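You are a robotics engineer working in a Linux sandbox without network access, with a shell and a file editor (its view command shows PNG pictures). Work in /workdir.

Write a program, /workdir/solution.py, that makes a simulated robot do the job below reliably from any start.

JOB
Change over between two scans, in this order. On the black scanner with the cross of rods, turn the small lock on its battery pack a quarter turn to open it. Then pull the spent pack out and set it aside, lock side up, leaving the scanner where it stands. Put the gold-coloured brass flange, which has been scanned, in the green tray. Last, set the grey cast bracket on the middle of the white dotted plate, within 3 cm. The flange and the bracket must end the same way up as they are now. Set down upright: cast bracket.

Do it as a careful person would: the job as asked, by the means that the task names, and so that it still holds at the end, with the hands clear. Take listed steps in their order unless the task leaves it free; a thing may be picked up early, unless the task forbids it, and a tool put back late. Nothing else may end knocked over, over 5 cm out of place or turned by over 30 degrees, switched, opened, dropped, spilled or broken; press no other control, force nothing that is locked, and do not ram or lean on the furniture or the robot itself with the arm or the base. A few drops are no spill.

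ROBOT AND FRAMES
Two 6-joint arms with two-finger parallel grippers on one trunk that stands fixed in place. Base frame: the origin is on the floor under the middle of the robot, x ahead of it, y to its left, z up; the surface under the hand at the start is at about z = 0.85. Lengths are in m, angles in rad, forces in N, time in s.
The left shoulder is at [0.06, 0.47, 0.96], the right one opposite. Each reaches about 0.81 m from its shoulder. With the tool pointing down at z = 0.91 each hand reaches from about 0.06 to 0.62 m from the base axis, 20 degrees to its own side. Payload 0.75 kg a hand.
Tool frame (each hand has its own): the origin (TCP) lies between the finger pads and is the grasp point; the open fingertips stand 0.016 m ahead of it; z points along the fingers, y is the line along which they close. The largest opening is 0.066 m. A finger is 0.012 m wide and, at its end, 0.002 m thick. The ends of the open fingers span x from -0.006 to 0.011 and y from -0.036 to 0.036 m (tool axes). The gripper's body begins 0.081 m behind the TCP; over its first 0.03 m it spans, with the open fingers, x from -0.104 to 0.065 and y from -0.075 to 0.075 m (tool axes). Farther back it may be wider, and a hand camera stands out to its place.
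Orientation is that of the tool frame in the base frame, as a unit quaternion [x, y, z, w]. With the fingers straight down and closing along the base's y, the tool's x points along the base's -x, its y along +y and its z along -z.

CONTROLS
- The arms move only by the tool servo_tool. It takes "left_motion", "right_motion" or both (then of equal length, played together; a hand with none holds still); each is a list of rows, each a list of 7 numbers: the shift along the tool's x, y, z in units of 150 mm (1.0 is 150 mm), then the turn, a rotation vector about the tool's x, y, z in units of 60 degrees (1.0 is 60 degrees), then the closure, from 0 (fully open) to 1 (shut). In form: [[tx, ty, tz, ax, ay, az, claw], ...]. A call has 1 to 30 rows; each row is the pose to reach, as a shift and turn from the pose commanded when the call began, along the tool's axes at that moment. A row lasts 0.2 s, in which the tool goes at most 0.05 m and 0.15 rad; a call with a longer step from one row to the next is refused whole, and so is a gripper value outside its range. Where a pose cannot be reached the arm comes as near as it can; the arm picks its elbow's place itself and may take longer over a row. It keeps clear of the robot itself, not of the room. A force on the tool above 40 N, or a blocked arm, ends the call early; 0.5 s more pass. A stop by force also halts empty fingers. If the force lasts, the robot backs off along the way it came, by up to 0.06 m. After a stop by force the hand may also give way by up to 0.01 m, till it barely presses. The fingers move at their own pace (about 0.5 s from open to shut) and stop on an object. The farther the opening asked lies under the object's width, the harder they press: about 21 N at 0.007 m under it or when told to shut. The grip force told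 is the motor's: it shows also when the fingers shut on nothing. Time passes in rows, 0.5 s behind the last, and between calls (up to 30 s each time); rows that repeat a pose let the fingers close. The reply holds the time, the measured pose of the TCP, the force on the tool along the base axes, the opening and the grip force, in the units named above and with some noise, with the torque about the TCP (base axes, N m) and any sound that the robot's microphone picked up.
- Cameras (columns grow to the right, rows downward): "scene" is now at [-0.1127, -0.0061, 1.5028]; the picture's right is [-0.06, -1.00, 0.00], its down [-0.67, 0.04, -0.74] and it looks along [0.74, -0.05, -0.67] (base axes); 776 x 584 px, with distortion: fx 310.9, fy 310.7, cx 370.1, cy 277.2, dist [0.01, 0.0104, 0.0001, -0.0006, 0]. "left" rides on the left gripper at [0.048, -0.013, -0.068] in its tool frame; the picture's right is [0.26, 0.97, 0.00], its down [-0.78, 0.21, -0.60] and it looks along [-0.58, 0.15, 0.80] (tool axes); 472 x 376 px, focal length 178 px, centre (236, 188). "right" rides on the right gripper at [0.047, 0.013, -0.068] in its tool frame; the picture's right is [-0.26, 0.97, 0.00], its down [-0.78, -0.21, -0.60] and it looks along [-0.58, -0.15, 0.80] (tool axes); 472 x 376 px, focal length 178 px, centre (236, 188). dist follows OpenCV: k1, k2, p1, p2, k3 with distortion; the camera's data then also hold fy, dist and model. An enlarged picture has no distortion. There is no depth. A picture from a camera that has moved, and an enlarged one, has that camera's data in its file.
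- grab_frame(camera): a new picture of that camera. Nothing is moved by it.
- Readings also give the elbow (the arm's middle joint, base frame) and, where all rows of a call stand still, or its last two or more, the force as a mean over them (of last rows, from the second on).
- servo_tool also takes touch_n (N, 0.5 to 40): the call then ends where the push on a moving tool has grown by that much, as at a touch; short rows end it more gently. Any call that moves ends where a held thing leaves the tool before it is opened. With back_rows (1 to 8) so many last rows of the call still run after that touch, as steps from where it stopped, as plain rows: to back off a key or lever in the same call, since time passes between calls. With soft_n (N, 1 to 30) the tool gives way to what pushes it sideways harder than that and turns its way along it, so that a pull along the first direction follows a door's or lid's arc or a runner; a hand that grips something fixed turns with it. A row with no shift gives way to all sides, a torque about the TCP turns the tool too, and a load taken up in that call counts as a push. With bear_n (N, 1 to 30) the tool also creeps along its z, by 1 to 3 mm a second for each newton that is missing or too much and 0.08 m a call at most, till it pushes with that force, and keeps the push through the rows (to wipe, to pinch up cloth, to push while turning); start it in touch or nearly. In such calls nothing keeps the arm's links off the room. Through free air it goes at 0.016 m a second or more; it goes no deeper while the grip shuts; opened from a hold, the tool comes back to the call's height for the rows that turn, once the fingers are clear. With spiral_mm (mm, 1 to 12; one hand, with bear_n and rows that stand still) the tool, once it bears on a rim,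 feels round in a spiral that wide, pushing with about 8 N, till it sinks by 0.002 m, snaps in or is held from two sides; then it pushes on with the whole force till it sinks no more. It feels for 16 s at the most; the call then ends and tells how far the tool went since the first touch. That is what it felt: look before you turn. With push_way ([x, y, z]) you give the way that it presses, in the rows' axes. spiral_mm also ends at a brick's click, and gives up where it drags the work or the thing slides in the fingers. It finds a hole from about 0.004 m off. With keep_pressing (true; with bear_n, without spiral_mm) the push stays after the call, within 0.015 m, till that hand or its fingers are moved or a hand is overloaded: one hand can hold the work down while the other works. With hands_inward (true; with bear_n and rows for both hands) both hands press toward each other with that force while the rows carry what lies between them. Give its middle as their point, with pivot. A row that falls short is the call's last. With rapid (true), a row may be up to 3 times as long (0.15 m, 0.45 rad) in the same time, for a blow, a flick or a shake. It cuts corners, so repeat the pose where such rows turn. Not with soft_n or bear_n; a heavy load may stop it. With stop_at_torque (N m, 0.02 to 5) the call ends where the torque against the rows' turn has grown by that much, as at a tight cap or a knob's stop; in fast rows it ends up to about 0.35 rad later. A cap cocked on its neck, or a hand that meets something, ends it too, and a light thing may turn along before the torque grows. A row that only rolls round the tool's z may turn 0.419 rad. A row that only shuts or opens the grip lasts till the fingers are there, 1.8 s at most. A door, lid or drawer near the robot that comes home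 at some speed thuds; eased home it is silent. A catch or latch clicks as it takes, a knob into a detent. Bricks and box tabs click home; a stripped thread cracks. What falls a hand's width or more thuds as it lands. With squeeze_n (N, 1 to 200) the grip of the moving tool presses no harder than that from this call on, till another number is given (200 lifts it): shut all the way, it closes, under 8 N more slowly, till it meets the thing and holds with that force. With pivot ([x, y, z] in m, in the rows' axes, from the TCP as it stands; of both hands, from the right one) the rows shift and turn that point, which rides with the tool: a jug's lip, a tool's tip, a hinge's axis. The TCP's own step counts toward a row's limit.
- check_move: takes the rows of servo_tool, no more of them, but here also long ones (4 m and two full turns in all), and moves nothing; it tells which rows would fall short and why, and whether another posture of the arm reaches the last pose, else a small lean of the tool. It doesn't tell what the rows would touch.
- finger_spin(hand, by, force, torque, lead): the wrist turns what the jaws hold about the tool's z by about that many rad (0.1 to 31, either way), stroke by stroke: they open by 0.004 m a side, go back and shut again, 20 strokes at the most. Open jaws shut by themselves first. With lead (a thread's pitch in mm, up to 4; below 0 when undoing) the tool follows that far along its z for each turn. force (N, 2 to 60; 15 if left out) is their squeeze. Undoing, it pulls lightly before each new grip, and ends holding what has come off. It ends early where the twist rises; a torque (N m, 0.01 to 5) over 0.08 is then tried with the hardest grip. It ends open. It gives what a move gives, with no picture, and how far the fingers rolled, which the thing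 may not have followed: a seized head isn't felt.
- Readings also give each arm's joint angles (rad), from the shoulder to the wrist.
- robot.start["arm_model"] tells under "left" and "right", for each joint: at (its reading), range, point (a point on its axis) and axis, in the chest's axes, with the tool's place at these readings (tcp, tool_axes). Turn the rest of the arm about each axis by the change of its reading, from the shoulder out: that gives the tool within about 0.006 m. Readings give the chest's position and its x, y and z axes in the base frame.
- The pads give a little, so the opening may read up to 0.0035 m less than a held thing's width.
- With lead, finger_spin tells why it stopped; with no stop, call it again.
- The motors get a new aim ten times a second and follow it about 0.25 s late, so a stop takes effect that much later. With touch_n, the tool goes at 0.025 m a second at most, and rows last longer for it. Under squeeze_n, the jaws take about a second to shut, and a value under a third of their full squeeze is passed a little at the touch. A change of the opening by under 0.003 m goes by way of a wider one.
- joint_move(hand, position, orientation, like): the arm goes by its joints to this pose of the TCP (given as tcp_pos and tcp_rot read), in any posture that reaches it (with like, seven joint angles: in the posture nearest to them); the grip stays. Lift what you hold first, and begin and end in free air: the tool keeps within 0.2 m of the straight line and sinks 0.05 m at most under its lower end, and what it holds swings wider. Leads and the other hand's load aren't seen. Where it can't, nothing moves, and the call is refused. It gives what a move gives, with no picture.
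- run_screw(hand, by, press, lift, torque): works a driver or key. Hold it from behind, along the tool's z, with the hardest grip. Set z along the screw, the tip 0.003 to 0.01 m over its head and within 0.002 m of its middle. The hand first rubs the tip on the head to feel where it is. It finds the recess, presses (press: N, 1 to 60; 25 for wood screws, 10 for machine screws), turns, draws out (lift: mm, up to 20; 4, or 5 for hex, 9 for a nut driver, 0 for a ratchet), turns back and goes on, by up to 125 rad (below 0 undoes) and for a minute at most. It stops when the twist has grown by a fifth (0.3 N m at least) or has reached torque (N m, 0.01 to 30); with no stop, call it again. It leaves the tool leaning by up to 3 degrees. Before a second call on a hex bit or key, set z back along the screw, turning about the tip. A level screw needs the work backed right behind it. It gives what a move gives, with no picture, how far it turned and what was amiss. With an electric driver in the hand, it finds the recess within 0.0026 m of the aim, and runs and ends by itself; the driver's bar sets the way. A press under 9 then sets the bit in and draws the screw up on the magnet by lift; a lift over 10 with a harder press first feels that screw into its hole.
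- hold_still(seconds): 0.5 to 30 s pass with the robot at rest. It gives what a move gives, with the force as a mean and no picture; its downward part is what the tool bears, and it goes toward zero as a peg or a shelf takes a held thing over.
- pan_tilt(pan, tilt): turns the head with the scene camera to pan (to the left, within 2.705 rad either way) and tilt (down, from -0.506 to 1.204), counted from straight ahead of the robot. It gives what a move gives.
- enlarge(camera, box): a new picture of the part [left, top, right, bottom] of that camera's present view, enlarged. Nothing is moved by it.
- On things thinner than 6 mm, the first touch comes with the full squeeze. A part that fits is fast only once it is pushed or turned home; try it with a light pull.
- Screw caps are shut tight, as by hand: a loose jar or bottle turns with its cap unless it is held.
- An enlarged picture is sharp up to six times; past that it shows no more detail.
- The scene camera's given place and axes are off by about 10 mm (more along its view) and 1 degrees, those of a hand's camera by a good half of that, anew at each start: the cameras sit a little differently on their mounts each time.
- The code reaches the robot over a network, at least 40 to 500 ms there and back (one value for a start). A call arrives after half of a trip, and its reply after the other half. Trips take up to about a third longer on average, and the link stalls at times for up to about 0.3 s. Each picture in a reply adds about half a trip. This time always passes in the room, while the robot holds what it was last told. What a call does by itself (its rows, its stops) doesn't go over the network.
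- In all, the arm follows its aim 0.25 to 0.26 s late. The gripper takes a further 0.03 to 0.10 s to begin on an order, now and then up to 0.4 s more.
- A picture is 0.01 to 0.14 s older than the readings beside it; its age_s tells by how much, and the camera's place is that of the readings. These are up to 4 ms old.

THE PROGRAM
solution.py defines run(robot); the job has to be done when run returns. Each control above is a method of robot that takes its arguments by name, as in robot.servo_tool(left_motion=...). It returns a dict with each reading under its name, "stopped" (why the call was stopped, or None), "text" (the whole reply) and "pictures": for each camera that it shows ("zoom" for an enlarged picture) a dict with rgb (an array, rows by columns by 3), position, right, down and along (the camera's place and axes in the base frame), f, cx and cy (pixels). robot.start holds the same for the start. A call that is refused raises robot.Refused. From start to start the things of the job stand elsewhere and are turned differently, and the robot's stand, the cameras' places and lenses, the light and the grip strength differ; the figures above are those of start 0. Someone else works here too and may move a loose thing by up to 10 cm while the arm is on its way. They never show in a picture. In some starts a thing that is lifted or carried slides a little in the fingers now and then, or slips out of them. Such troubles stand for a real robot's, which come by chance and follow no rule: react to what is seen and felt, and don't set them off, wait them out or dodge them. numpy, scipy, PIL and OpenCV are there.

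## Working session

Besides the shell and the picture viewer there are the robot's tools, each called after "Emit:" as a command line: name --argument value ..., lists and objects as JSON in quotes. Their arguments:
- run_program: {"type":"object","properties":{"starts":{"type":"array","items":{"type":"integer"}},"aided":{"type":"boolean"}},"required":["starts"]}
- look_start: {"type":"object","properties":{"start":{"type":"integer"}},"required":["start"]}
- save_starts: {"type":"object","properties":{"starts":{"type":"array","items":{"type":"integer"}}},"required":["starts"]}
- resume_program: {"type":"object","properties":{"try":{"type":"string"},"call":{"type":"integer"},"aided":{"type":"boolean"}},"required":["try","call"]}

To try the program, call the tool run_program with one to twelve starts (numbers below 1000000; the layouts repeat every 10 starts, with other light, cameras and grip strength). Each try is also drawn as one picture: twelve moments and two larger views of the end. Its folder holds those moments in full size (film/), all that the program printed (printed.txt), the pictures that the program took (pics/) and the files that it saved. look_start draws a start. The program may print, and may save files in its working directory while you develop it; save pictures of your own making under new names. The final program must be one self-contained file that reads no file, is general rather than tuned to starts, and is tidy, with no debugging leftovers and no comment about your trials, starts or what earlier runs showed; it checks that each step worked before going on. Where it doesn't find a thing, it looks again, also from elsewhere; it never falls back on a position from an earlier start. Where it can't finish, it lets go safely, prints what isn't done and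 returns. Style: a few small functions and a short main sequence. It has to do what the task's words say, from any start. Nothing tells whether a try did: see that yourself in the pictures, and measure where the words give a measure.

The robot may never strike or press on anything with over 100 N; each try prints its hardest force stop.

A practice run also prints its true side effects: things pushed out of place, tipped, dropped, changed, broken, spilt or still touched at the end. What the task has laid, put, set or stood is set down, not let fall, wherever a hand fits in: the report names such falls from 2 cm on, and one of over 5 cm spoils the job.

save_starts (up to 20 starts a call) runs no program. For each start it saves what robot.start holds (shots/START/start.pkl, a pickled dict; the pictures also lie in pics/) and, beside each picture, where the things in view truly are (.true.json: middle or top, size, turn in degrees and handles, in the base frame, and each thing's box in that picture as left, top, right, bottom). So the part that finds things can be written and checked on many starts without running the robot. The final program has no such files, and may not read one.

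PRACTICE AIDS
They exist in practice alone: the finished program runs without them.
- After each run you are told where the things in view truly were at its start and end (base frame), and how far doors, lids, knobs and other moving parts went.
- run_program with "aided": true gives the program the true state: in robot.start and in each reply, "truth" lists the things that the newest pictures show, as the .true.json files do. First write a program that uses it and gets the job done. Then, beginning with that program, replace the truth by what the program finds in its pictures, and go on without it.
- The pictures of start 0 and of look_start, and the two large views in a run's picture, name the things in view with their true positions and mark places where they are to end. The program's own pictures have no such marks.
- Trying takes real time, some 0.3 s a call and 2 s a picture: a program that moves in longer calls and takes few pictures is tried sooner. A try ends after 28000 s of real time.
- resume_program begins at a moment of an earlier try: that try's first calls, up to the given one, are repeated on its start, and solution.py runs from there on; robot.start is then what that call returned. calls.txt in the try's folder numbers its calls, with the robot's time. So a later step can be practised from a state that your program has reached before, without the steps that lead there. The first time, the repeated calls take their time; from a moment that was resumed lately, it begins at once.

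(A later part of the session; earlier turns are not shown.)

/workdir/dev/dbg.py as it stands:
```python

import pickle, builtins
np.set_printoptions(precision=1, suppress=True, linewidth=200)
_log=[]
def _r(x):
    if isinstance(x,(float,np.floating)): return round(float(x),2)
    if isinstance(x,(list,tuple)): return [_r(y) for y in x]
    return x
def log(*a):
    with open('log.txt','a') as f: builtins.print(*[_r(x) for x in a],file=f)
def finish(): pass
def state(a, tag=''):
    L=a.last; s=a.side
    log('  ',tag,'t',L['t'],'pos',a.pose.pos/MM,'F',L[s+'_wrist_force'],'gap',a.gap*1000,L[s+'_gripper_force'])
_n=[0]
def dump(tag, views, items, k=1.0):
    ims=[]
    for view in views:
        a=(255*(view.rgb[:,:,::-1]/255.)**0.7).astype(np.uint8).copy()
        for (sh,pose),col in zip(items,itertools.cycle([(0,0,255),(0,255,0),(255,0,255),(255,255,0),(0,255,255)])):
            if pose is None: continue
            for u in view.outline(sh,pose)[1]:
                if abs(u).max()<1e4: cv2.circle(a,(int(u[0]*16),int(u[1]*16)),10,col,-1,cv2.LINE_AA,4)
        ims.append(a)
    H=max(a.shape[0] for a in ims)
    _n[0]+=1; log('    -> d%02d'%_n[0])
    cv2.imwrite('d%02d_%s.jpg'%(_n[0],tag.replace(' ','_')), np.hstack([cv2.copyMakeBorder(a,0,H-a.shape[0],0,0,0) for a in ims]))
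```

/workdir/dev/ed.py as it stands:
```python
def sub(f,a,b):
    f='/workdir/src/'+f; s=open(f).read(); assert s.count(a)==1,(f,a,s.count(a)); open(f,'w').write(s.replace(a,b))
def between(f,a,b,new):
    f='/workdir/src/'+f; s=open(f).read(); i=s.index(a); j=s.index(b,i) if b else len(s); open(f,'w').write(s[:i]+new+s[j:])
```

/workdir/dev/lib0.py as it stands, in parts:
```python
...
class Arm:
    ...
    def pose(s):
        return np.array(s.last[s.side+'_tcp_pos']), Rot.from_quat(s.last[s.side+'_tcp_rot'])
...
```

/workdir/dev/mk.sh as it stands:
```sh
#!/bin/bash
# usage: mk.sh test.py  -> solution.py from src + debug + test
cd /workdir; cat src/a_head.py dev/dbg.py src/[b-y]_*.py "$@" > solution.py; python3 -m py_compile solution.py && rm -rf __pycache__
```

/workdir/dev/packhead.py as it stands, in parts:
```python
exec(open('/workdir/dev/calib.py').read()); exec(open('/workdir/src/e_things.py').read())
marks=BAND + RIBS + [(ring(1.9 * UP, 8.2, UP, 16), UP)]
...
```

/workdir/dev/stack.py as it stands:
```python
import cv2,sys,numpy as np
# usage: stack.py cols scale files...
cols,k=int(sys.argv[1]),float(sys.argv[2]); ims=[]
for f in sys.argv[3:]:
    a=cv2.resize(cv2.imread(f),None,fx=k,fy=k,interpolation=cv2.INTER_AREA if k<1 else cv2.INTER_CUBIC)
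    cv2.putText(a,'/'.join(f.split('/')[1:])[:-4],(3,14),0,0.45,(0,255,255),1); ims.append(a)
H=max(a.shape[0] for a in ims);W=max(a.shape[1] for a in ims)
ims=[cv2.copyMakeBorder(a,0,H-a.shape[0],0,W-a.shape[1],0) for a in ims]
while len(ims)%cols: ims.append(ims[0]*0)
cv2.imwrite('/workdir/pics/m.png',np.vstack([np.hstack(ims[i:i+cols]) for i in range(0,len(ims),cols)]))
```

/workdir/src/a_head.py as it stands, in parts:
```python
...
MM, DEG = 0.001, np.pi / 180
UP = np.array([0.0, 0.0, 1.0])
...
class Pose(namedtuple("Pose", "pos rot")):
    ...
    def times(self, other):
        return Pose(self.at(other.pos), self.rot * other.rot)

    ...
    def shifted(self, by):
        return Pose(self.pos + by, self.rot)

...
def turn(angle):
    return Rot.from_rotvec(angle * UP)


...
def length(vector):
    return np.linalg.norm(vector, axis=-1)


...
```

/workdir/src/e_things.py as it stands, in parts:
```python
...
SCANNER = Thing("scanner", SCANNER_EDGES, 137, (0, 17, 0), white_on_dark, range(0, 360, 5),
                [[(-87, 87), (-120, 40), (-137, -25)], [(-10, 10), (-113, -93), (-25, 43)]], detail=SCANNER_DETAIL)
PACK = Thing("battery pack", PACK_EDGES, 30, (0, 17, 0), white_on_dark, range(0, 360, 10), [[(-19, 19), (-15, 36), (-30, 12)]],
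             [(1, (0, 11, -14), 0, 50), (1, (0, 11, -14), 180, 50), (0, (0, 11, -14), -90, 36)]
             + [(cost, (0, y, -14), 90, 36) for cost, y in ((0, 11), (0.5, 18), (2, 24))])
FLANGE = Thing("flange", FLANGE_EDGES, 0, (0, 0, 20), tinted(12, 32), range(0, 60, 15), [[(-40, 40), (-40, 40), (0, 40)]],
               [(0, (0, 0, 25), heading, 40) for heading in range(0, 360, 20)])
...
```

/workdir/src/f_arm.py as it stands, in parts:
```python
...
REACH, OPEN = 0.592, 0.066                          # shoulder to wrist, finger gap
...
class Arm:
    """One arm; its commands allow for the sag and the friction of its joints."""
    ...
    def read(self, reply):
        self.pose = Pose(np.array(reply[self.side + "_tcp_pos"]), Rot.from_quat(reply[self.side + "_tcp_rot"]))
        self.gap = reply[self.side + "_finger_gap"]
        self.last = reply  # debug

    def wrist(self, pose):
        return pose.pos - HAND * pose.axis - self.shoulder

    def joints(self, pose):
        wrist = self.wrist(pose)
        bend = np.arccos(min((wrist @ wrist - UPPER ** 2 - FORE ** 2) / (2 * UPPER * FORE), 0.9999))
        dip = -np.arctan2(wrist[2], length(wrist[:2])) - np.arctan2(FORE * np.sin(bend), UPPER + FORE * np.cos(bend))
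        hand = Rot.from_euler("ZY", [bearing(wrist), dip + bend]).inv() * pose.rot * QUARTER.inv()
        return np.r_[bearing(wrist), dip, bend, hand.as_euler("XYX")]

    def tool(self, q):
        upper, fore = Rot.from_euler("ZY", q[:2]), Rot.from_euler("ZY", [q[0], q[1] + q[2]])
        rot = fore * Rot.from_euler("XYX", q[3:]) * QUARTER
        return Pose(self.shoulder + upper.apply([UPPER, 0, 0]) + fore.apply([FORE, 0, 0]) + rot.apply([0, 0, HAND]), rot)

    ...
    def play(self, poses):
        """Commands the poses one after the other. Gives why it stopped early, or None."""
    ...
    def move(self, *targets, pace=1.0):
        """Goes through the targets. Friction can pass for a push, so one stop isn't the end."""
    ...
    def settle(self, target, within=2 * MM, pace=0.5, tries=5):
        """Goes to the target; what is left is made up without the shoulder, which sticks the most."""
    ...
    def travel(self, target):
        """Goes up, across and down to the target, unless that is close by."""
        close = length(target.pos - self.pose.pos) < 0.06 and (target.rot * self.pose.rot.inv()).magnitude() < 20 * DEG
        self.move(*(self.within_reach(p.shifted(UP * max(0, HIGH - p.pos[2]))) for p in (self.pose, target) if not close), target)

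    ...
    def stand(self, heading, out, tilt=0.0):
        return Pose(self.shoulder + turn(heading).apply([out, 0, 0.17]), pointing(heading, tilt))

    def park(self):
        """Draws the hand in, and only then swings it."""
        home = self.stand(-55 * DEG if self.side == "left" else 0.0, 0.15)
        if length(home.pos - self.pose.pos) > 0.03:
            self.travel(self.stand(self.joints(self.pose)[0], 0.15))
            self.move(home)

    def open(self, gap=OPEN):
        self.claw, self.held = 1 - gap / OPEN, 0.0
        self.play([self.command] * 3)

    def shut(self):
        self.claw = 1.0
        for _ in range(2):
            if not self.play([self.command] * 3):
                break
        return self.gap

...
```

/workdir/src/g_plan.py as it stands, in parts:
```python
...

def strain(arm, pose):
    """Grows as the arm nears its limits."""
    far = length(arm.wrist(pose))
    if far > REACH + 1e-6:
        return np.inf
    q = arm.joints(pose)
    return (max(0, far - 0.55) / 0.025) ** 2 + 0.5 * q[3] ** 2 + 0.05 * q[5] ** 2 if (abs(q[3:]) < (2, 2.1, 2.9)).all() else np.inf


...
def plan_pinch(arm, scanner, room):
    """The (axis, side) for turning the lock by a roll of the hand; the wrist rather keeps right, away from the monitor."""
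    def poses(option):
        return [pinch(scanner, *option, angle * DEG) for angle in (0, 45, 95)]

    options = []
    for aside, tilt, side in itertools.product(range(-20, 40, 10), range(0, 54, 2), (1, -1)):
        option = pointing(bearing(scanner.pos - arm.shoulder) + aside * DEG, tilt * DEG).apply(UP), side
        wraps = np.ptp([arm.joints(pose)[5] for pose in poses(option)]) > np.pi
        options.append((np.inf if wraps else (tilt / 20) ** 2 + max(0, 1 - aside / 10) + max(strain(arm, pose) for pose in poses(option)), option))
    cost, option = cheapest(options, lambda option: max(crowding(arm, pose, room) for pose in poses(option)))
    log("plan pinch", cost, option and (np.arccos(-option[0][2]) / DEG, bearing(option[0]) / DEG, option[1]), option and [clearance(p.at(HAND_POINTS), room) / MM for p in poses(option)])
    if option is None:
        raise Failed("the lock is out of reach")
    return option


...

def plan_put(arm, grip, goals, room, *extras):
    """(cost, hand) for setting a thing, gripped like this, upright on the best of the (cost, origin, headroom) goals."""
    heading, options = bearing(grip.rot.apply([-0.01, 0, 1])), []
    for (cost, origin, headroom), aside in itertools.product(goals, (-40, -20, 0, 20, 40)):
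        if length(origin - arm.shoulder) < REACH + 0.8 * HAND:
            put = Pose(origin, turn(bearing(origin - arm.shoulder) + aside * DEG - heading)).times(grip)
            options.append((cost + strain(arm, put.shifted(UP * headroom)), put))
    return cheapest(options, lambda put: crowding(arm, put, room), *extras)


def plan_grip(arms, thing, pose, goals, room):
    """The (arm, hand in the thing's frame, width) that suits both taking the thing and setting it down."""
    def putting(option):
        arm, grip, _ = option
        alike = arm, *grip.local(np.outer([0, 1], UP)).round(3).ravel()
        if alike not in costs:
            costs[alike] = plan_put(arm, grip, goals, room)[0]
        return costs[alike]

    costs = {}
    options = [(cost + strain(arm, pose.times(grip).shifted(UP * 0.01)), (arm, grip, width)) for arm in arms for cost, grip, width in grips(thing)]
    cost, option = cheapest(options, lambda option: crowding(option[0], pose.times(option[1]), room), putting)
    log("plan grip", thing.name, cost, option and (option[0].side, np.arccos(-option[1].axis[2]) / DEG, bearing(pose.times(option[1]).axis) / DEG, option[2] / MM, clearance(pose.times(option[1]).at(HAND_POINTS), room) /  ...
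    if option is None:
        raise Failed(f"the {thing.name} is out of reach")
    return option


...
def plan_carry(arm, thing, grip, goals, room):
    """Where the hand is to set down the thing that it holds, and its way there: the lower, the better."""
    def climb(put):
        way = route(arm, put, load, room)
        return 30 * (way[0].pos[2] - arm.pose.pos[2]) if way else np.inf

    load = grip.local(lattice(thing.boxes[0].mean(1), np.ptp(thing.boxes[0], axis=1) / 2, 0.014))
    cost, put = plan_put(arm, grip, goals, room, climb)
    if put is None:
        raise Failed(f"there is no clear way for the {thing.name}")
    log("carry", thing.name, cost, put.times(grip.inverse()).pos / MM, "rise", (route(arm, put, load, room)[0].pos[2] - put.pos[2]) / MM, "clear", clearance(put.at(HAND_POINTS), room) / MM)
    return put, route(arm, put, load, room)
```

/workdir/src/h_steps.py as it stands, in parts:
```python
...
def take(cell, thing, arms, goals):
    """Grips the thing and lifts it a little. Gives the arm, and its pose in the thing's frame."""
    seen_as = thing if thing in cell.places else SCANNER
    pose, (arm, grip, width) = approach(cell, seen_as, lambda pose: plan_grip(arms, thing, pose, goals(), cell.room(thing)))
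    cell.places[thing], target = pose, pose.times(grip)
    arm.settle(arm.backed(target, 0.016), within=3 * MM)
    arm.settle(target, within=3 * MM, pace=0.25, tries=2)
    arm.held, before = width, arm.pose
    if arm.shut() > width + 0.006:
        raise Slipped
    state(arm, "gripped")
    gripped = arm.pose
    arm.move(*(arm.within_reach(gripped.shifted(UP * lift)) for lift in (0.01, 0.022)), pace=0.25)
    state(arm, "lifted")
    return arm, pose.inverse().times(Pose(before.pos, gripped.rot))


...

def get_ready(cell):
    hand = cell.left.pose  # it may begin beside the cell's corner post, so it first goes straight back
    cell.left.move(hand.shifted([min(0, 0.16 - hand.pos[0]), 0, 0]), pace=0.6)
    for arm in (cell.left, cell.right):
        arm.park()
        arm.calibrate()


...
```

Emit:
resume_program --try "020_start61" --call 82

```text
start 61: the program ran to its end; ended at 209 s after 8 calls; force stops 0; side effects: scanner is still touched; picture: runs/021_start61/film.png
truly, at the start (base frame, m): scanner battery lock middle [0.604, 0.372, 0.992], turned to 0.0 degrees (shut 0.0, open 90.0); laser scanner middle [0.6, 0.332, 0.939], turned -6.0 degrees; brass flange middle [0.54, -0.09, 0.886], turned 0.0 degrees; pass tray top [0.383, 0.128, 0.854], turned 9.0 degrees; cast bracket middle [0.33, -0.141, 0.882], turned -63.0 degrees; calibration plate middle [0.54, -0.09, 0.858], turned 0.0 degrees; upright monitor middle [0.54, 0.661, 1.185], turned 0.0 degrees; parts tray middle [0.383, 0.128, 0.872], turned 9.0 degrees
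truly, at the end (base frame, m): scanner battery lock middle [0.602, 0.373, 0.992], turned to 90.0 degrees (shut 0.0, open 90.0); laser scanner middle [0.599, 0.334, 0.939], turned -4.0 degrees; brass flange middle [0.54, -0.09, 0.886], turned 0.0 degrees; pass tray top [0.383, 0.128, 0.854], turned 9.0 degrees; cast bracket middle [0.33, -0.141, 0.882], turned -63.0 degrees; calibration plate middle [0.54, -0.09, 0.858], turned 0.0 degrees; battery pack middle [0.603, 0.384, 0.971], turned -4.0 degrees; upright monitor middle [0.54, 0.661, 1.185], turned 0.0 degrees; parts tray middle [0.383, 0.128, 0.872], turned 9.0 degrees
truly, parts that move: scanner battery lock turns from 0 (shut) to 90 (open) degrees: 0 at the start, 0 to 90 on the way, 90 at the end; clear button slides from 0 (shut) to 3 (open) mm: -0 at the start, -0 to -0 on the way, -0 at the end; mode dial turns from -55 (shut) to 55 (open) degrees: -55 at the start, -55 to -55 on the way, -55 at the end
```

```bash
cd /workdir; cat runs/021_start61/log.txt | cut -c1-400; ls runs/021_start61/pics; python3 dev/stack.py 2 1 $(ls runs/021_start61/pics/*zoom*.png)
```

```text
   start t 201.0 pos [603.2 384.1 981.1] F [2.6, -0.7, 6.1] gap 65.9 0.1
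   shut t 204.4 pos [602.8 383.4 979.8] F [-4.7, -0.2, 4.6] gap 57.3 33.2
t: 204.4
left_tcp_pos: [0.6028, 0.3834, 0.9798]
left_tcp_rot: [0.015, 0.988, -0.002, 0.156]
left_wrist_force: [-4.7, -0.2, 4.6]
left_mean force: [-4.94, -0.04, 3.61]
left_ft_torque: [0.22, 0.14, 0.0]
left_finger_gap: 0.0573
left_gripper_force: 33.2
left_joint angles: [0.175, 0.475, 0.0, 1.194, -0.04
   shut t 205.8 pos [602.8 383.4 979.8] F [-4.8, 0.0, 4.0] gap 57.3 32.4
t: 205.8
left_tcp_pos: [0.6028, 0.3834, 0.9798]
left_tcp_rot: [0.015, 0.988, -0.002, 0.156]
left_wrist_force: [-4.8, 0.0, 4.0]
left_mean force: [-3.76, 0.1, 4.2]
left_ft_torque: [0.12, 0.01, 0.01]
left_finger_gap: 0.0573
left_gripper_force: 32.4
left_joint angles: [0.175, 0.475, 0.0, 1.194, -0.049, 
   shut t 207.3 pos [602.8 383.4 979.8] F [-3.9, 0.3, 4.0] gap 57.3 33.2
t: 207.3
left_tcp_pos: [0.6028, 0.3834, 0.9798]
left_tcp_rot: [0.015, 0.988, -0.002, 0.156]
left_wrist_force: [-3.9, 0.3, 4.0]
left_mean force: [-3.5, 0.15, 4.25]
left_ft_torque: [0.08, 0.04, 0.0]
left_finger_gap: 0.0573
left_gripper_force: 33.2
left_joint angles: [0.175, 0.475, 0.0, 1.194, -0.049, 
109_left.json
109_left.png
110_zoom.json
110_zoom.png
111_zoom.json
111_zoom.png
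116_zoom.json
116_zoom.png
117_zoom.json
117_zoom.png
```

View /workdir/pics/m.png

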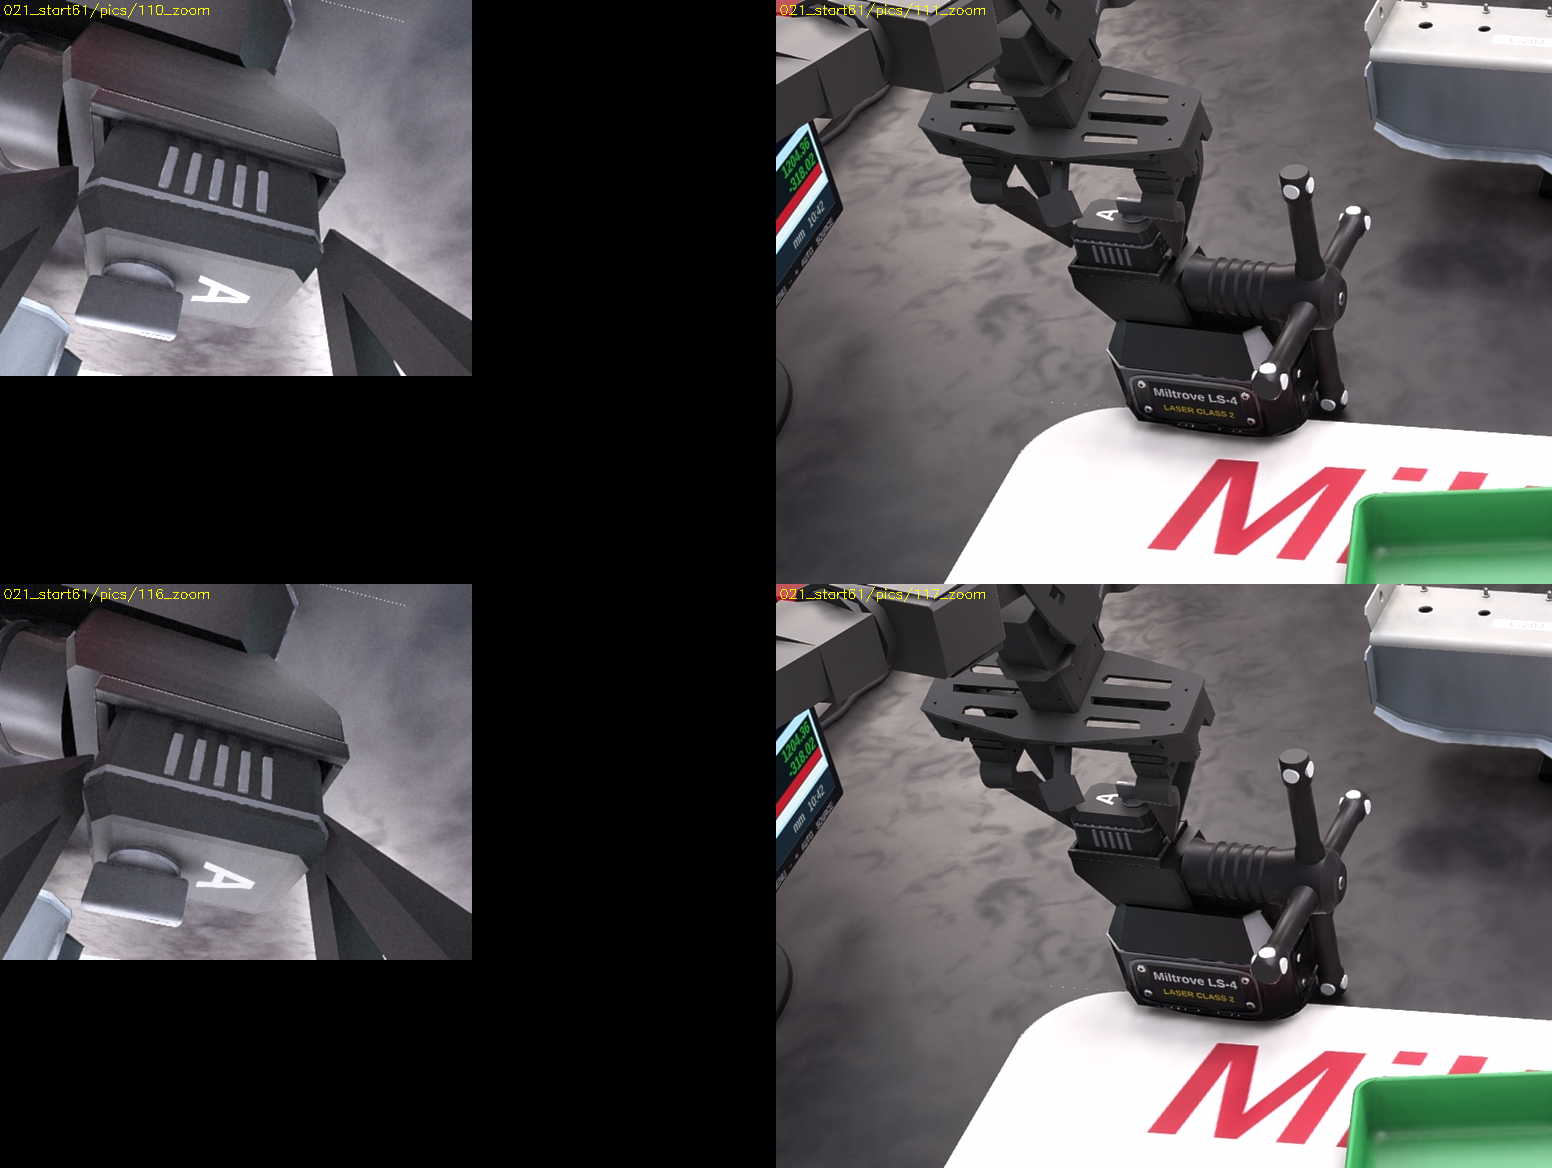

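```bash
cd /workdir; grep -n -E '^(11[0-9]|12[0-9]) ' runs/020_start66/calls.txt | cut -d: -f2 | tr '\n' ';'; cat > dev/test_f.py <<'E'

def run(robot):
    a=Arm(robot,'right'); a.claw=1.0
    q0=a.joints(a.pose); log('q0',q0.round(3).tolist())
    aim=q0+np.array([0,-0.03,-0.01,0,0,0])
    def go(dq,n,tag):
        nonlocal aim
        P=[a.tool(aim+np.array(dq)*(k+1)/n) for k in range(n)]; aim=aim+np.array(dq)
        stop=a.play(P+[P[-1]]*2)
        q=a.joints(a.pose); w=a.wrist(a.pose); w/=length(w); F=np.array(a.last['right_wrist_force']); perp=np.cross(np.cross(w,UP),w); perp/=length(perp)
        log(tag,'STOP' if stop else '', 'q',(q[1:3]*1000).round(0),'lead',((aim-q)[[1,2,4]]*1000).round(1),'Frad %.1f Fperp %.1f'%(F@w,F@perp),a.last['right_ft_torque'],a.pose.pos/MM)
        if stop: aim=q
    z=np.zeros(6)
    S=np.eye(6)[1];E=np.eye(6)[2]
    go(z,1,'hold')
    for k in range(3): go(-0.02*S,2,'sh up')
    for k in range(4): go(0.006*S,1,'sh relax')
    for k in range(4): go(0.012*S,1,'sh down')
    for k in range(4): go(-0.015*S,1,'sh up')
    for k in range(5): go(0.004*E,1,'el down')
    for k in range(2): go(0.02*E,2,'el down')
    for k in range(4): go(-0.004*E,1,'el up')
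    for k in range(2): go(-0.02*E,2,'el up')
    go(0.08*E-0.04*S,20,'both slow')
    go(-0.08*E+0.04*S,20,'both slow back')
    go(0.08*E-0.04*S,4,'both')
    go(-0.08*E+0.04*S,4,'both back')
E
dev/mk.sh dev/test_f.py
```

```text
110 249.3 s servo_tool;111 250.7 s servo_tool;112 252.2 s servo_tool;113 253.6 s servo_tool;114 255.2 s servo_tool;115 257.1 s servo_tool;116 259.0 s servo_tool;117 260.4 s servo_tool;118 263.0 s servo_tool;119 264.8 s servo_tool;120 267.3 s servo_tool;121 268.6 s servo_tool;122 271.0 s servo_tool;123 272.5 s servo_tool;124 274.1 s servo_tool;125 275.7 s servo_tool;126 277.2 s servo_tool;127 280.6 s servo_tool;128 281.9 s servo_tool;129 288.8 s servo_tool;
```

Emit:
resume_program --try "020_start66" --call 117

```text
start 66: the program ran to its end; ended at 315 s after 33 calls; force stops 2, the hardest at 40 N; side effects: flange spare is still touched; picture: runs/022_start66/film.png
truly, at the start (base frame, m): scanner battery lock middle [0.669, 0.354, 0.992], turned to 0.0 degrees (shut 0.0, open 90.0); laser scanner middle [0.709, 0.354, 0.939], turned 90.0 degrees; brass flange middle [0.59, -0.14, 0.886], turned 0.0 degrees; pass tray top [0.622, 0.075, 0.854], turned 143.0 degrees; cast bracket middle [0.448, -0.246, 0.882], turned 148.0 degrees; calibration plate middle [0.59, -0.14, 0.858], turned 0.0 degrees; upright monitor middle [0.59, 0.611, 1.185], turned 0.0 degrees
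truly, at the end (base frame, m): scanner battery lock middle [0.564, 0.284, 0.885], turned to 90.0 degrees (shut 0.0, open 90.0); laser scanner middle [0.702, 0.355, 0.939], turned 88.0 degrees; brass flange middle [0.584, -0.145, 0.907], turned -5.0 degrees; pass tray top [0.622, 0.075, 0.854], turned 143.0 degrees; cast bracket middle [0.448, -0.246, 0.882], turned 148.0 degrees; calibration plate middle [0.59, -0.14, 0.858], turned 0.0 degrees; parts tray middle [0.622, 0.075, 0.872], turned 143.0 degrees; pressed steel rail middle [0.921, -0.109, 0.937], turned -2.0 degrees; battery pack middle [0.554, 0.288, 0.865], turned 67.0 degrees
truly, parts that move: scanner battery lock turns from 0 (shut) to 90 (open) degrees: 0 at the start, 0 to 90 on the way, 90 at the end; scan button slides from 0 (shut) to 3 (open) mm: -0 at the start, -0 to -0 on the way, -0 at the end; clear button slides from 0 (shut) to 3 (open) mm: -0 at the start, -0 to -0 on the way, -0 at the end; cell top drawer slides from 0 (shut) to 400 (open) mm: 0 at the start, 0 to 0 on the way, 0 at the end
```

```bash
cd /workdir; cat runs/022_start66/log.txt | cut -c1-200
```

```text
q0 [0.55, -0.62, 0.69, 0.03, 1.14, -0.07]
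STOP stopped in row 3 (right hand): the force on the tool passed its limit at 40 N (the reading [3.0, 3.9, 0.1] 38.7 [ 586.5 -141.6  933.1] 0.68
hold STOP q [-620.  681.] lead [-29.4   3.6  -4.3] Frad 4.4 Fperp -1.2 [-0.05, -0.14, -0.03] [ 586.5 -141.6  933.1]
sh up  q [-620.  683.] lead [-19.7  -2.4  -2.4] Frad 5.5 Fperp -7.0 [0.26, -0.24, -0.01] [ 585.9 -142.4  932.2]
sh up  q [-621.  683.] lead [-39.6  -2.3  -2.6] Frad 27.4 Fperp -11.1 [-0.34, 0.29, -0.01] [ 586.  -142.6  932.3]
STOP stopped in row 4 (right hand): the force on the tool passed its limit at 40 N (the reading [4.6, 4.5, -0.1] 38.7 [ 586.1 -142.3  932.4] 0.69
sh up STOP q [-622.  686.] lead [-58.3  -5.1   1.6] Frad 6.0 Fperp -1.8 [-0.05, -0.16, 0.02] [ 586.1 -142.3  932.4]
sh relax  q [-621.  689.] lead [ 5.2 -3.1 -0.9] Frad 5.9 Fperp 0.7 [-0.12, 0.35, 0.0] [ 585.5 -142.9  930.7]
sh relax  q [-609.  688.] lead [-0.5 -2.  -7.6] Frad -7.6 Fperp -0.5 [-0.19, 0.3, -0.01] [ 584.5 -144.   923.4]
sh relax  q [-608.  688.] lead [ 4.4 -2.  -1.9] Frad -7.4 Fperp 0.7 [0.02, -0.3, -0.03] [ 585.1 -143.   923.1]
sh relax  q [-608.  694.] lead [10.1 -7.8  2.8] Frad 4.0 Fperp 1.1 [-0.32, 0.28, 0.01] [ 584.8 -143.2  921.1]
sh down  q [-596.  697.] lead [ 10.1 -10.9   4.8] Frad 3.4 Fperp -0.8 [-0.01, 0.1, -0.01] [ 584.1 -143.6  912.7]
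sh down  q [-586.  700.] lead [ 12.2 -13.8   5.6] Frad -0.7 Fperp 0.7 [-0.16, 0.3, 0.0] [ 583.3 -144.2  905.6]
sh down  q [-578.  697.] lead [ 16.6 -11.3   2.3] Frad -20.2 Fperp 1.5 [0.25, -0.39, 0.0] [ 582.9 -144.5  901.6]
sh down  q [-573.  690.] lead [22.7 -4.5 -2.9] Frad -28.7 Fperp 7.8 [0.45, -0.13, 0.13] [ 583.  -144.3  900.1]
sh up  q [-572.  689.] lead [ 7.1 -3.  -3.8] Frad -25.9 Fperp 1.9 [0.37, -0.1, 0.03] [ 583.1 -144.2  900.2]
sh up  q [-571.  684.] lead [-9.1  2.  -8.1] Frad 7.2 Fperp -2.9 [-0.13, 0.44, 0.03] [ 583.5 -144.4  901. ]
sh up  q [-572.  685.] lead [-23.1   0.5  -7.1] Frad -19.9 Fperp -5.5 [0.16, -0.28, 0.0] [ 583.4 -144.4  901.1]
sh up  q [-572.  687.] lead [-37.8  -1.4  -1.4] Frad 26.1 Fperp -10.8 [-0.17, 0.38, 0.0] [ 583.9 -143.9  901. ]
el down  q [-573.  688.] lead [-36.8   1.6  -3.6] Frad 10.9 Fperp -10.1 [0.2, -0.11, -0.01] [ 583.5 -144.4  901.1]
el down  q [-575.  695.] lead [-34.4  -0.8   0.5] Frad 34.0 Fperp -10.5 [-0.08, 0.4, 0.03] [ 583.  -144.6  900.5]
el down  q [-576.  695.] lead [-34.    3.2  -5.8] Frad 1.9 Fperp -10.1 [0.21, -0.32, -0.03] [ 582.  -145.2  900.4]
el down  q [-578.  700.] lead [-31.7   2.2  -1.3] Frad 31.1 Fperp -8.6 [-0.15, 0.27, 0.05] [ 581.9 -145.3  900.3]
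el down  q [-583.  710.] lead [-27.   -3.7   8.4] Frad 31.3 Fperp -7.9 [-0.17, 0.36, -0.01] [ 581.8 -145.4  900.2]
el down  q [-587.  717.] lead [-22.5   8.6  -0.2] Frad 8.6 Fperp -5.6 [0.53, -0.22, -0.07] [ 579.  -146.8  899.7]
el down  q [-600.  743.] lead [-9.4  3.3  9.9] Frad 30.6 Fperp -3.2 [-0.04, 0.45, -0.06] [ 576.5 -148.7  899.3]
el up  q [-601.  743.] lead [-8.4 -1.2  5.5] Frad 4.6 Fperp -4.5 [0.35, -0.3, -0.07] [ 575.7 -149.1  899.5]
el up  q [-599.  734.] lead [-11.    4.3 -14.1] Frad -26.7 Fperp -2.0 [0.3, -0.23, -0.05] [ 574.3 -150.1  900.1]
el up  q [-600.  737.] lead [-9.4 -3.4 -3.1] Frad -0.1 Fperp -3.7 [0.0, 0.22, 0.01] [ 576.  -150.3  900.4]
el up  q [-599.  727.] lead [-11.    3.   -9.9] Frad -19.0 Fperp -2.9 [0.16, -0.15, 0.02] [ 576.8 -149.7  902.7]
el up  q [-602.  728.] lead [ -8.3 -17.9  -1.6] Frad -20.8 Fperp -4.1 [0.0, 0.22, 0.04] [ 578.1 -148.9  904.5]
el up  q [-599.  696.] lead [-11.3  -5.8  -9. ] Frad -24.3 Fperp -4.9 [0.1, -0.38, -0.04] [ 582.8 -145.8  913.8]
both slow  q [-618.  770.] lead [-31.8  -0.2   6.6] Frad 17.6 Fperp -9.7 [0.41, -0.2, -0.12] [ 571.5 -152.1  900. ]
both slow back  q [-608.  691.] lead [-1.6 -1.5 -9.4] Frad -32.6 Fperp -0.5 [0.25, -0.23, 0.01] [ 583.8 -145.   921.3]
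both  q [-618.  770.] lead [-31.6  -0.2   5.4] Frad 31.4 Fperp -8.8 [-0.08, 0.3, -0.04] [ 571.4 -152.4  900. ]
both back  q [-613.  701.] lead [  3.2 -11.4  -3.5] Frad -31.6 Fperp -0.8 [0.04, -0.11, 0.04] [ 582.9 -145.1  921. ]
```

```bash
cd /workdir; python3 - <<'E'
exec(open('dev/ed.py').read())
sub('g_plan.py','''def strain(arm, pose):
    """Grows as the arm nears its limits."""
    far = length(arm.wrist(pose))
    if far > REACH + 1e-6:
        return np.inf
    q = arm.joints(pose)
    return (max(0, far - 0.55) / 0.025) ** 2 +''','''def strain(arm, pose, thing):
    """Grows as the arm nears its limits. It is kept well bent under the heavy flange, or friction passes for a push."""
    spare = (0.545 if thing is FLANGE else REACH) - length(arm.wrist(pose))
    if spare < 0:
        return np.inf
    q = arm.joints(pose)
    return (max(0, 0.05 - spare) / 0.025) ** 2 +''')
sub('g_plan.py','max(strain(arm, pose) for','max(strain(arm, pose, SCANNER) for')
sub('g_plan.py','def plan_put(arm, grip,','def plan_put(arm, thing, grip,')
sub('g_plan.py','strain(arm, put.shifted(UP * headroom))','strain(arm, put.shifted(UP * headroom), thing)')
sub('g_plan.py','plan_put(arm, grip, goals, room)[0]','plan_put(arm, thing, grip, goals, room)[0]')
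sub('g_plan.py','plan_put(arm, grip, goals, room, climb)','plan_put(arm, thing, grip, goals, room, climb)')
sub('g_plan.py','strain(arm, pose.times(grip).shifted(UP * 0.01))','strain(arm, pose.times(grip).shifted(UP * 0.01), thing)')
sub('e_things.py','''[(1, (0, 11, -14), 0, 50), (1, (0, 11, -14), 180, 50), (0, (0, 11, -14), -90, 36)]
             + [(cost, (0, y, -14), 90, 36)''','''[(1, (0, 11, -11), 0, 50), (1, (0, 11, -11), 180, 50), (0, (0, 11, -11), -90, 36)]
             + [(cost, (0, y, -11), 90, 36)''')
between('f_arm.py','    def park(self):','    def open(self','''    def park(self):
        home = self.stand(-55 * DEG if self.side == "left" else 0.0, 0.15)
        if length(home.pos - self.pose.pos) > 0.03:
            self.travel(home)

''')
between('h_steps.py','def get_ready','    for arm in (cell.left, cell.right):\n        arm.park()\n        arm.calibrate','''def get_ready(cell):
    """The left hand may begin beside the monitor or the cell's corner post, so it goes straight back and in before it swings."""
    back = cell.left.pose.shifted([min(0, 0.16 - cell.left.pose.pos[0]), 0, 0])
    cell.left.move(back, cell.left.stand(cell.left.joints(back)[0], 0.15), pace=0.7)
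''')
sub('h_steps.py','''    arm.settle(target, within=3 * MM, pace=0.25, tries=2)
    arm.held, before = width, arm.pose
    if arm.shut() > width + 0.006:
        raise Slipped
''','''    for higher in (0, 0.004, 0.008):
        arm.settle(target.shifted(UP * higher), within=3 * MM, pace=0.25, tries=2)
        arm.held, before = width, arm.pose
        if arm.shut() < width + 0.003:
            break
        log("  too wide", arm.gap / MM)
        arm.open()
    else:
        raise Slipped
''')
E
python3 dev/t1.py 2>&1 | grep -E '^---|flange|pack|pinch|put' | cut -c1-150; for s in 60 62 64 67 68 69; do echo "## $s"; dev/l.sh 020_start$s | grep -E 'gripped|lifted|carry|carried|lowered|plan grip|STOP' | cut -c1-130 | sed -n '/flange/,/bracket/p'| grep -v bracket | tail -n +2; done
```

```text
--- 0
plan pinch 15.8 [32.0, -17.1, -1] [1.8, 8.3, 4.3]
plan grip battery pack 14.6 ['left', 39.0, -4.0, 36.0, 12.0, 586.6]
carry battery pack 5.9 [500. 270. 880.] rise 195.0 clear 26.3
    put 0 0 [500. 270. 880.] clear 26 d 592 rise 195 t 2.3
plan grip flange 11.7 ['right', 51.0, 40.0, 40.0, 32.2, 455.7]
carry flange 8.4 [391.4  98.4 854. ] rise 60.0 clear 6.8
    put 0 0 [391.4  98.4 854. ] clear 7 d 522 rise 60 t 2.8
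    put 0 0 [540. -90. 866.] clear 44 d 550 rise 20 t 3.1
--- 1
plan pinch 0.9 [16.0, -0.2, -1] [35.2, 44.1, 30.0]
plan grip battery pack 4.4 ['left', 18.0, -6.0, 50.0, 34.4, 534.8]
carry battery pack 3.2 [460. 370. 880.] rise 135.0 clear 24.6
    put 0 0 [460. 370. 880.] clear 25 d 547 rise 135 t 1.9
plan grip flange 9.7 ['right', 39.0, 40.0, 40.0, 37.5, 491.5]
carry flange 8.2 [341.1 105.2 854. ] rise 60.0 clear 9.8
    put 0 0 [341.1 105.2 854. ] clear 10 d 530 rise 60 t 2.2
    put 0 0 [540. -90. 866.] clear 44 d 550 rise 20 t 2.3
--- 2
plan pinch 1.2 [20.0, -2.9, 1] [44.9, 45.6, 54.8]
plan grip battery pack 3.0 ['left', 18.0, -12.0, 36.0, 34.4, 539.6]
carry battery pack 2.8 [500. 290. 880.] rise 135.0 clear 29.7
    put 0 0 [500. 290. 880.] clear 30 d 551 rise 135 t 1.7
plan grip flange 4.8 ['right', 33.0, 40.0, 40.0, 40.0, 458.3]
carry flange 3.9 [388.1  53.4 854. ] rise 60.0 clear 18.3
    put 0 0 [388.1  53.4 854. ] clear 18 d 529 rise 60 t 2.4
    put 0 0 [ 540. -190.  866.] clear 47 d 528 rise 20 t 2.6
--- 3
plan pinch 0.7 [14.0, -3.4, 1] [49.9, 48.9, 52.1]
plan grip battery pack 2.9 ['left', 12.0, -41.0, 36.0, 36.2, 541.8]
carry battery pack 2.9 [460. 370. 880.] rise 135.0 clear 24.9
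    put 0 0 [460. 370. 880.] clear 25 d 554 rise 135 t 1.9
plan grip flange 14.7 ['right', 48.0, 40.0, 40.0, 31.6, 464.0]
carry flange 11.9 [458.9  78.7 854. ] rise 60.0 clear 4.8
    put 0 0 [458.9  78.7 854. ] clear 5 d 538 rise 60 t 2.2
    put 0 0 [540. -90. 866.] clear 44 d 550 rise 20 t 2.3
--- 4
plan pinch 1.6 [22.0, -14.5, 1] [43.6, 42.1, 45.8]
plan grip battery pack 4.1 ['left', 21.0, -57.0, 36.0, 30.5, 554.5]
carry battery pack 3.2 [460. 250. 880.] rise 135.0 clear 20.7
    put 0 0 [460. 250. 880.] clear 21 d 566 rise 135 t 1.6
plan grip flange 0.8 ['right', 21.0, 40.0, 40.0, 44.4, 500.2]
carry flange 0.9 [366. -58. 854.] rise 60.0 clear 27.1
    put 0 0 [366. -58. 854.] clear 27 d 514 rise 60 t 2.0
    put 0 0 [ 540. -190.  866.] clear 47 d 538 rise 50 t 2.2
--- 5
plan pinch 2.8 [32.0, -15.8, 1] [35.6, 43.9, 38.9]
plan grip battery pack 5.2 ['left', 33.0, 12.0, 36.0, 29.0, 560.7]
carry battery pack 2.9 [500. 170. 880.] rise 135.0 clear 21.9
    put 0 0 [500. 170. 880.] clear 22 d 571 rise 135 t 1.3
plan grip flange 1.5 ['right', 21.0, 40.0, 40.0, 44.4, 500.2]
carry flange 1.6 [366.2 -23.7 854. ] rise 60.0 clear 28.1
    put 0 0 [366.2 -23.7 854. ] clear 28 d 514 rise 60 t 1.7
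    put 0 0 [ 540. -190.  866.] clear 47 d 528 rise 20 t 1.8
--- 6
plan pinch 2.8 [32.0, -0.8, 1] [35.7, 37.7, 49.1]
plan grip battery pack 4.1 ['left', 30.0, 0.0, 36.0, 30.2, 545.8]
carry battery pack 2.8 [560. 290. 880.] rise 135.0 clear 35.2
    put 0 0 [560. 290. 880.] clear 35 d 557 rise 135 t 1.6
plan grip flange 15.0 ['right', 39.0, 40.0, 40.0, 32.2, 505.0]
carry flange 12.3 [440. -10. 850.] rise 34.0 clear 37.5
    put 0 0 [440. -10. 850.] clear 38 d 509 rise 34 t 2.0
plan grip flange 5.9 ['left', 39.0, -49.6, 40.0, 34.2, 488.7]
carry flange 4.8 [586.1 102.1 854. ] rise 60.0 clear 19.1
    put 0 0 [586.1 102.1 854. ] clear 19 d 531 rise 60 t 3.0
    put 0 0 [ 590. -140.  866.] clear 43 d 551 rise 20 t 3.5
--- 7
plan pinch 7.4 [46.0, -10.5, 1] [22.7, 30.4, 31.8]
plan grip battery pack 8.4 ['left', 51.0, 5.0, 36.0, 21.2, 565.8]
carry battery pack 2.9 [600. 170. 880.] rise 135.0 clear 22.2
    put 0 0 [600. 170. 880.] clear 22 d 574 rise 135 t 0.9
plan grip flange 4.6 ['right', 33.0, 20.0, 40.0, 40.0, 414.6]
carry flange 3.8 [491.2 -41.5 854. ] rise 60.0 clear 19.4
    put 0 0 [491.2 -41.5 854. ] clear 19 d 520 rise 60 t 1.6
    put 0 0 [ 540. -290.  866.] clear 47 d 487 rise 20 t 1.7
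--- 8
plan pinch 0.6 [12.0, -5.2, 1] [49.5, 50.6, 52.9]
plan grip battery pack 3.1 ['left', 12.0, -47.0, 36.0, 36.2, 538.2]
carry battery pack 3.1 [440. 350. 880.] rise 135.0 clear 23.3
    put 0 0 [440. 350. 880.] clear 23 d 550 rise 135 t 2.1
plan grip flange 9.3 ['right', 45.0, 40.0, 40.0, 34.9, 419.9]
carry flange 6.7 [544.3 -23.4 854. ] rise 60.0 clear 14.4
    put 0 0 [544.3 -23.4 854. ] clear 14 d 539 rise 60 t 2.6
    put 0 0 [ 540. -190.  866.] clear 47 d 528 rise 20 t 2.7
--- 9
plan pinch 1.8 [24.0, -7.6, 1] [42.0, 43.2, 54.1]
plan grip battery pack 3.7 ['left', 21.0, -11.0, 36.0, 33.4, 548.7]
carry battery pack 3.1 [500. 330. 880.] rise 135.0 clear 21.7
    put 0 0 [500. 330. 880.] clear 22 d 560 rise 135 t 1.3
plan grip flange 15.5 ['right', 45.0, 20.0, 40.0, 17.7, 482.3]
carry flange 12.0 [390.5 102.4 854. ] rise 60.0 clear 5.7
    put 0 0 [390.5 102.4 854. ] clear 6 d 541 rise 60 t 1.6
    put 0 0 [540. -90. 866.] clear 44 d 550 rise 20 t 1.8
## 60
plan grip flange 5.41 ['right', 36.0, 39.34, 40.0, 23.81, 500.68]
   gripped t 258.3 pos [542.8 -96.7 897.4] F [-10.3, -8.1, 2.5] gap 39.2 26.2
   lifted t 260.1 pos [539.9 -98.1 899.7] F [-1.7, -0.9, -13.4] gap 39.2 26.4
carry flange 5.24 [384.7  90.4 864.2] rise 60.0 clear 12.81
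  carried [ 2.1 -1.4 18.2]
  lowered [ -0.1  -0.3 -20.5] [0.2, 0.3, 0.9]
  lowered [  0.8   2.1 -23.3] [-2.9, -4.0, 4.0]
## 62
plan grip flange 1.51 ['right', 27.0, 37.4, 40.0, 37.18, 477.6]
   gripped t 237.8 pos [ 539.9 -191.1  899.6] F [-0.1, -0.9, 6.6] gap 39.3 32.7
   lifted t 239.8 pos [ 535.1 -193.9  901.5] F [0.7, 0.0, -15.0] gap 38.5 33.2
carry flange 1.96 [398.9  52.5 859. ] rise 60.0 clear 26.06
  carried [ 1.8 -2.1 11.8]
  lowered [  1.1   1.1 -12.7] [3.9, 4.2, 7.1]
  lowered [  1.6   1.  -13.4] [-3.3, -6.6, 7.9]
## 64
plan grip flange 0.13 ['right', 9.0, 21.53, 40.0, 45.32, 544.25]
   gripped t 230.5 pos [ 541.7 -188.   897.4] F [-1.0, 0.2, 4.7] gap 39.7 22.9
   lifted t 232.4 pos [ 539.5 -189.6  907.2] F [-7.8, -5.0, -12.5] gap 38.4 20.5
carry flange 1.44 [361.3 -60.  860.9] rise 60.0 clear 31.52
STOP stopped in row 13 (right hand): the held thing left the tool; the commanded pose is now th [-11.7, -6.9, -7.7] 0.0 [ 513.3 -1
plan grip flange 0.04 ['right', 3.0, 41.64, 40.0, 48.04, 551.27]
plan grip flange 0.06 ['right', 6.0, 22.82, 40.0, 46.05, 543.2]
   gripped t 293.2 pos [ 520.8 -178.6  897.3] F [-5.0, -0.7, 4.3] gap 39.7 23.4
   lifted t 295.0 pos [ 518.  -180.6  907.2] F [-5.1, -4.3, -12.3] gap 38.4 20.3
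carry flange 1.39 [361.3 -60.  860.9] rise 60.0 clear 31.28
  carried [2.1 1.1 3.6]
  lowered [  0.8   0.7 -18.8] [2.6, 5.0, 5.3]
  lowered [  1.3   2.7 -20.7] [0.1, 2.0, 10.6]
## 67
plan grip flange 1.35 ['right', 27.0, 21.17, 40.0, 45.11, 435.65]
   gripped t 250.4 pos [ 539.5 -291.9  898.6] F [-5.6, -1.9, 4.1] gap 39.1 26.4
   lifted t 252.4 pos [ 535.5 -293.2  901.4] F [0.8, -0.3, -15.5] gap 39.1 25.6
carry flange 1.55 [523.9 -41.4 849.6] rise 60.0 clear 29.68
  carried [ 1.4 -0.9  9.3]
  lowered [  1.    1.3 -11.9] [0.2, 0.7, 6.7]
  lowered [  1.7   2.  -12.1] [-7.2, -6.8, 8.1]
## 68
plan grip flange 3.79 ['right', 36.0, 36.04, 40.0, 39.21, 445.32]
   gripped t 259.8 pos [ 540.4 -198.   899.8] F [1.8, -1.3, 7.0] gap 39.6 30.8
   lifted t 261.9 pos [ 536.9 -200.   902.2] F [0.2, -0.9, -14.7] gap 38.8 28.4
carry flange 2.99 [550.7 -24.5 851.6] rise 60.0 clear 21.8
  carried [ 2.3 -1.3 12. ]
  lowered [ 2.2  2.2 -7.4] [1.0, 0.3, 8.7]
  lowered [ 2.5  1.3 -8.7] [-5.9, -4.6, 8.3]
## 69
plan grip flange 8.52 ['right', 39.0, 18.43, 40.0, 29.05, 500.86]
   gripped t 210.2 pos [535.8 -89.6 902.6] F [-3.8, -2.1, 4.3] gap 39.0 32.9
   lifted t 212.0 pos [533.1 -92.2 905.4] F [0.7, 1.0, -12.7] gap 38.6 31.1
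carry flange 7.13 [393.9 102.7 851.9] rise 70.0 clear 10.07
  carried [ 2.1 -2.2 14.4]
  lowered [  0.8   1.8 -10.4] [0.0, -1.9, 5.9]
  lowered [  1.1   2.1 -10.7] [-8.8, -10.4, 8.3]
```

```bash
cd /workdir; cat > dev/test_f.py <<'E'

def run(robot):
    a=Arm(robot,'right'); a.claw=1.0
    q0=a.joints(a.pose); log('q0',q0.round(3).tolist())
    def sample(tag):
        out=[]
        for k in range(7):
            r=robot.hold_still(seconds=0.5+0.037*k); a.read(r); w=a.wrist(a.pose); w/=length(w); q=a.joints(a.pose)
            out.append('%.0f(%.0f %.0f %.0f)'%(np.array(r['right_wrist_force'])@w,*(q[[1,2,4]]*1000)))
        log(tag,a.pose.pos/MM,' '.join(out))
    sample('start')
    base=a.pose
    for r in (0.02,0.04,0.06,0.09):
        T=base.shifted(turn(q0[0]).apply([-r,0,0.005]))
        for k in range(6):
            qa=a.joints(a.command); qb=a.joints(T)+[0,-0.03,0,0,0,0]
            stop=a.play([a.tool(qa+(qb-qa)*(j+1)/4) for j in range(4)]+[a.tool(qb)])
            if not stop: break
        sample('in %d tries %d'%(r*1000,k))
E
dev/mk.sh dev/test_f.py
```

```text
(no output)
```

Emit:
resume_program --try "020_start66" --call 117

```text
start 66: the program ran to its end; ended at 323 s after 44 calls; force stops 6, the hardest at 40 N; side effects: flange spare is still touched; picture: runs/023_start66/film.png
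truly, at the start (base frame, m): scanner battery lock middle [0.669, 0.354, 0.992], turned to 0.0 degrees (shut 0.0, open 90.0); laser scanner middle [0.709, 0.354, 0.939], turned 90.0 degrees; brass flange middle [0.59, -0.14, 0.886], turned 0.0 degrees; pass tray top [0.622, 0.075, 0.854], turned 143.0 degrees; cast bracket middle [0.448, -0.246, 0.882], turned 148.0 degrees; calibration plate middle [0.59, -0.14, 0.858], turned 0.0 degrees; upright monitor middle [0.59, 0.611, 1.185], turned 0.0 degrees
truly, at the end (base frame, m): scanner battery lock middle [0.564, 0.284, 0.885], turned to 90.0 degrees (shut 0.0, open 90.0); laser scanner middle [0.702, 0.355, 0.939], turned 88.0 degrees; brass flange middle [0.506, -0.192, 0.919], turned -5.0 degrees; pass tray top [0.622, 0.075, 0.854], turned 143.0 degrees; cast bracket middle [0.448, -0.246, 0.882], turned 148.0 degrees; calibration plate middle [0.59, -0.14, 0.858], turned 0.0 degrees; parts tray middle [0.622, 0.075, 0.872], turned 143.0 degrees; pressed steel rail middle [0.921, -0.109, 0.937], turned -2.0 degrees; cell top drawer middle [0.522, -0.531, 0.672], slid to 0.0 (shut 0.0, open 0.4)
truly, parts that move: scanner battery lock turns from 0 (shut) to 90 (open) degrees: 0 at the start, 0 to 90 on the way, 90 at the end; cell top drawer slides from 0 (shut) to 400 (open) mm: 0 at the start, 0 to 0 on the way, 0 at the end
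```

```bash
cd /workdir; cat runs/023_start66/log.txt | cut -c1-220
```

```text
q0 [0.55, -0.62, 0.69, 0.03, 1.14, -0.07]
start [ 585.9 -142.   932.8] -10(-622 696 1136) -8(-622 694 1135) -6(-619 688 1140) -13(-621 688 1141) -11(-620 685 1144) -8(-621 684 1143) -6(-623 687 1140)
STOP stopped in row 3 (right hand): the force on the tool passed its limit at 40 N (the reading [-20.7, -12.2, -9.8] 38.7 [ 578.9 -146.5  915.6] 0.74
STOP stopped in row 4 (right hand): the force on the tool passed its limit at 40 N (the reading [-24.1, -14.5, -6.4] 38.4 [ 571.4 -150.9  904.6] 0.79
STOP stopped in row 5 (right hand): the force on the tool passed its limit at 40 N (the reading [-20.9, -11.5, -5.6] 38.4 [ 568.1 -153.2  900.3] 0.82
STOP stopped in row 5 (right hand): the force on the tool passed its limit at 40 N (the reading [-10.9, -6.2, -3.2] 38.4 [ 567.9 -153.3  900.3] 0.83
STOP stopped in row 5 (right hand): the force on the tool passed its limit at 40 N (the reading [0.5, 0.0, -1.3] 38.4 [ 566.7 -153.5  900.7] 0.84
STOP stopped in row 5 (right hand): the force on the tool passed its limit at 40 N (the reading [-1.2, -1.3, -1.1] 38.4 [ 566.3 -154.5  900.4] 0.84
in 20 tries 5 [ 565.3 -155.1  899.1] 26(-663 859 1067) 24(-664 860 1066) 22(-664 861 1065) 20(-665 862 1065) 19(-665 864 1064) 8(-665 864 1064) 8(-666 865 1063)
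in 40 tries 0 [ 547.5 -165.7  929.8] 25(-799 1012 1008) 23(-799 1012 1008) 22(-800 1013 1007) 20(-801 1014 1008) 18(-803 1016 1006) 16(-804 1016 1006) 16(-804 1016 1006)
in 60 tries 0 [ 530.2 -176.3  930.4] 22(-872 1136 957) 20(-873 1136 958) 18(-875 1138 957) 18(-875 1138 958) 15(-876 1137 959) 15(-877 1139 957) 14(-878 1139 958)
in 90 tries 0 [ 504.4 -192.5  932.2] 19(-978 1302 893) 17(-979 1303 893) 17(-980 1303 893) 16(-980 1303 894) 15(-981 1303 894) 14(-983 1306 891) 12(-983 1306 892)
```

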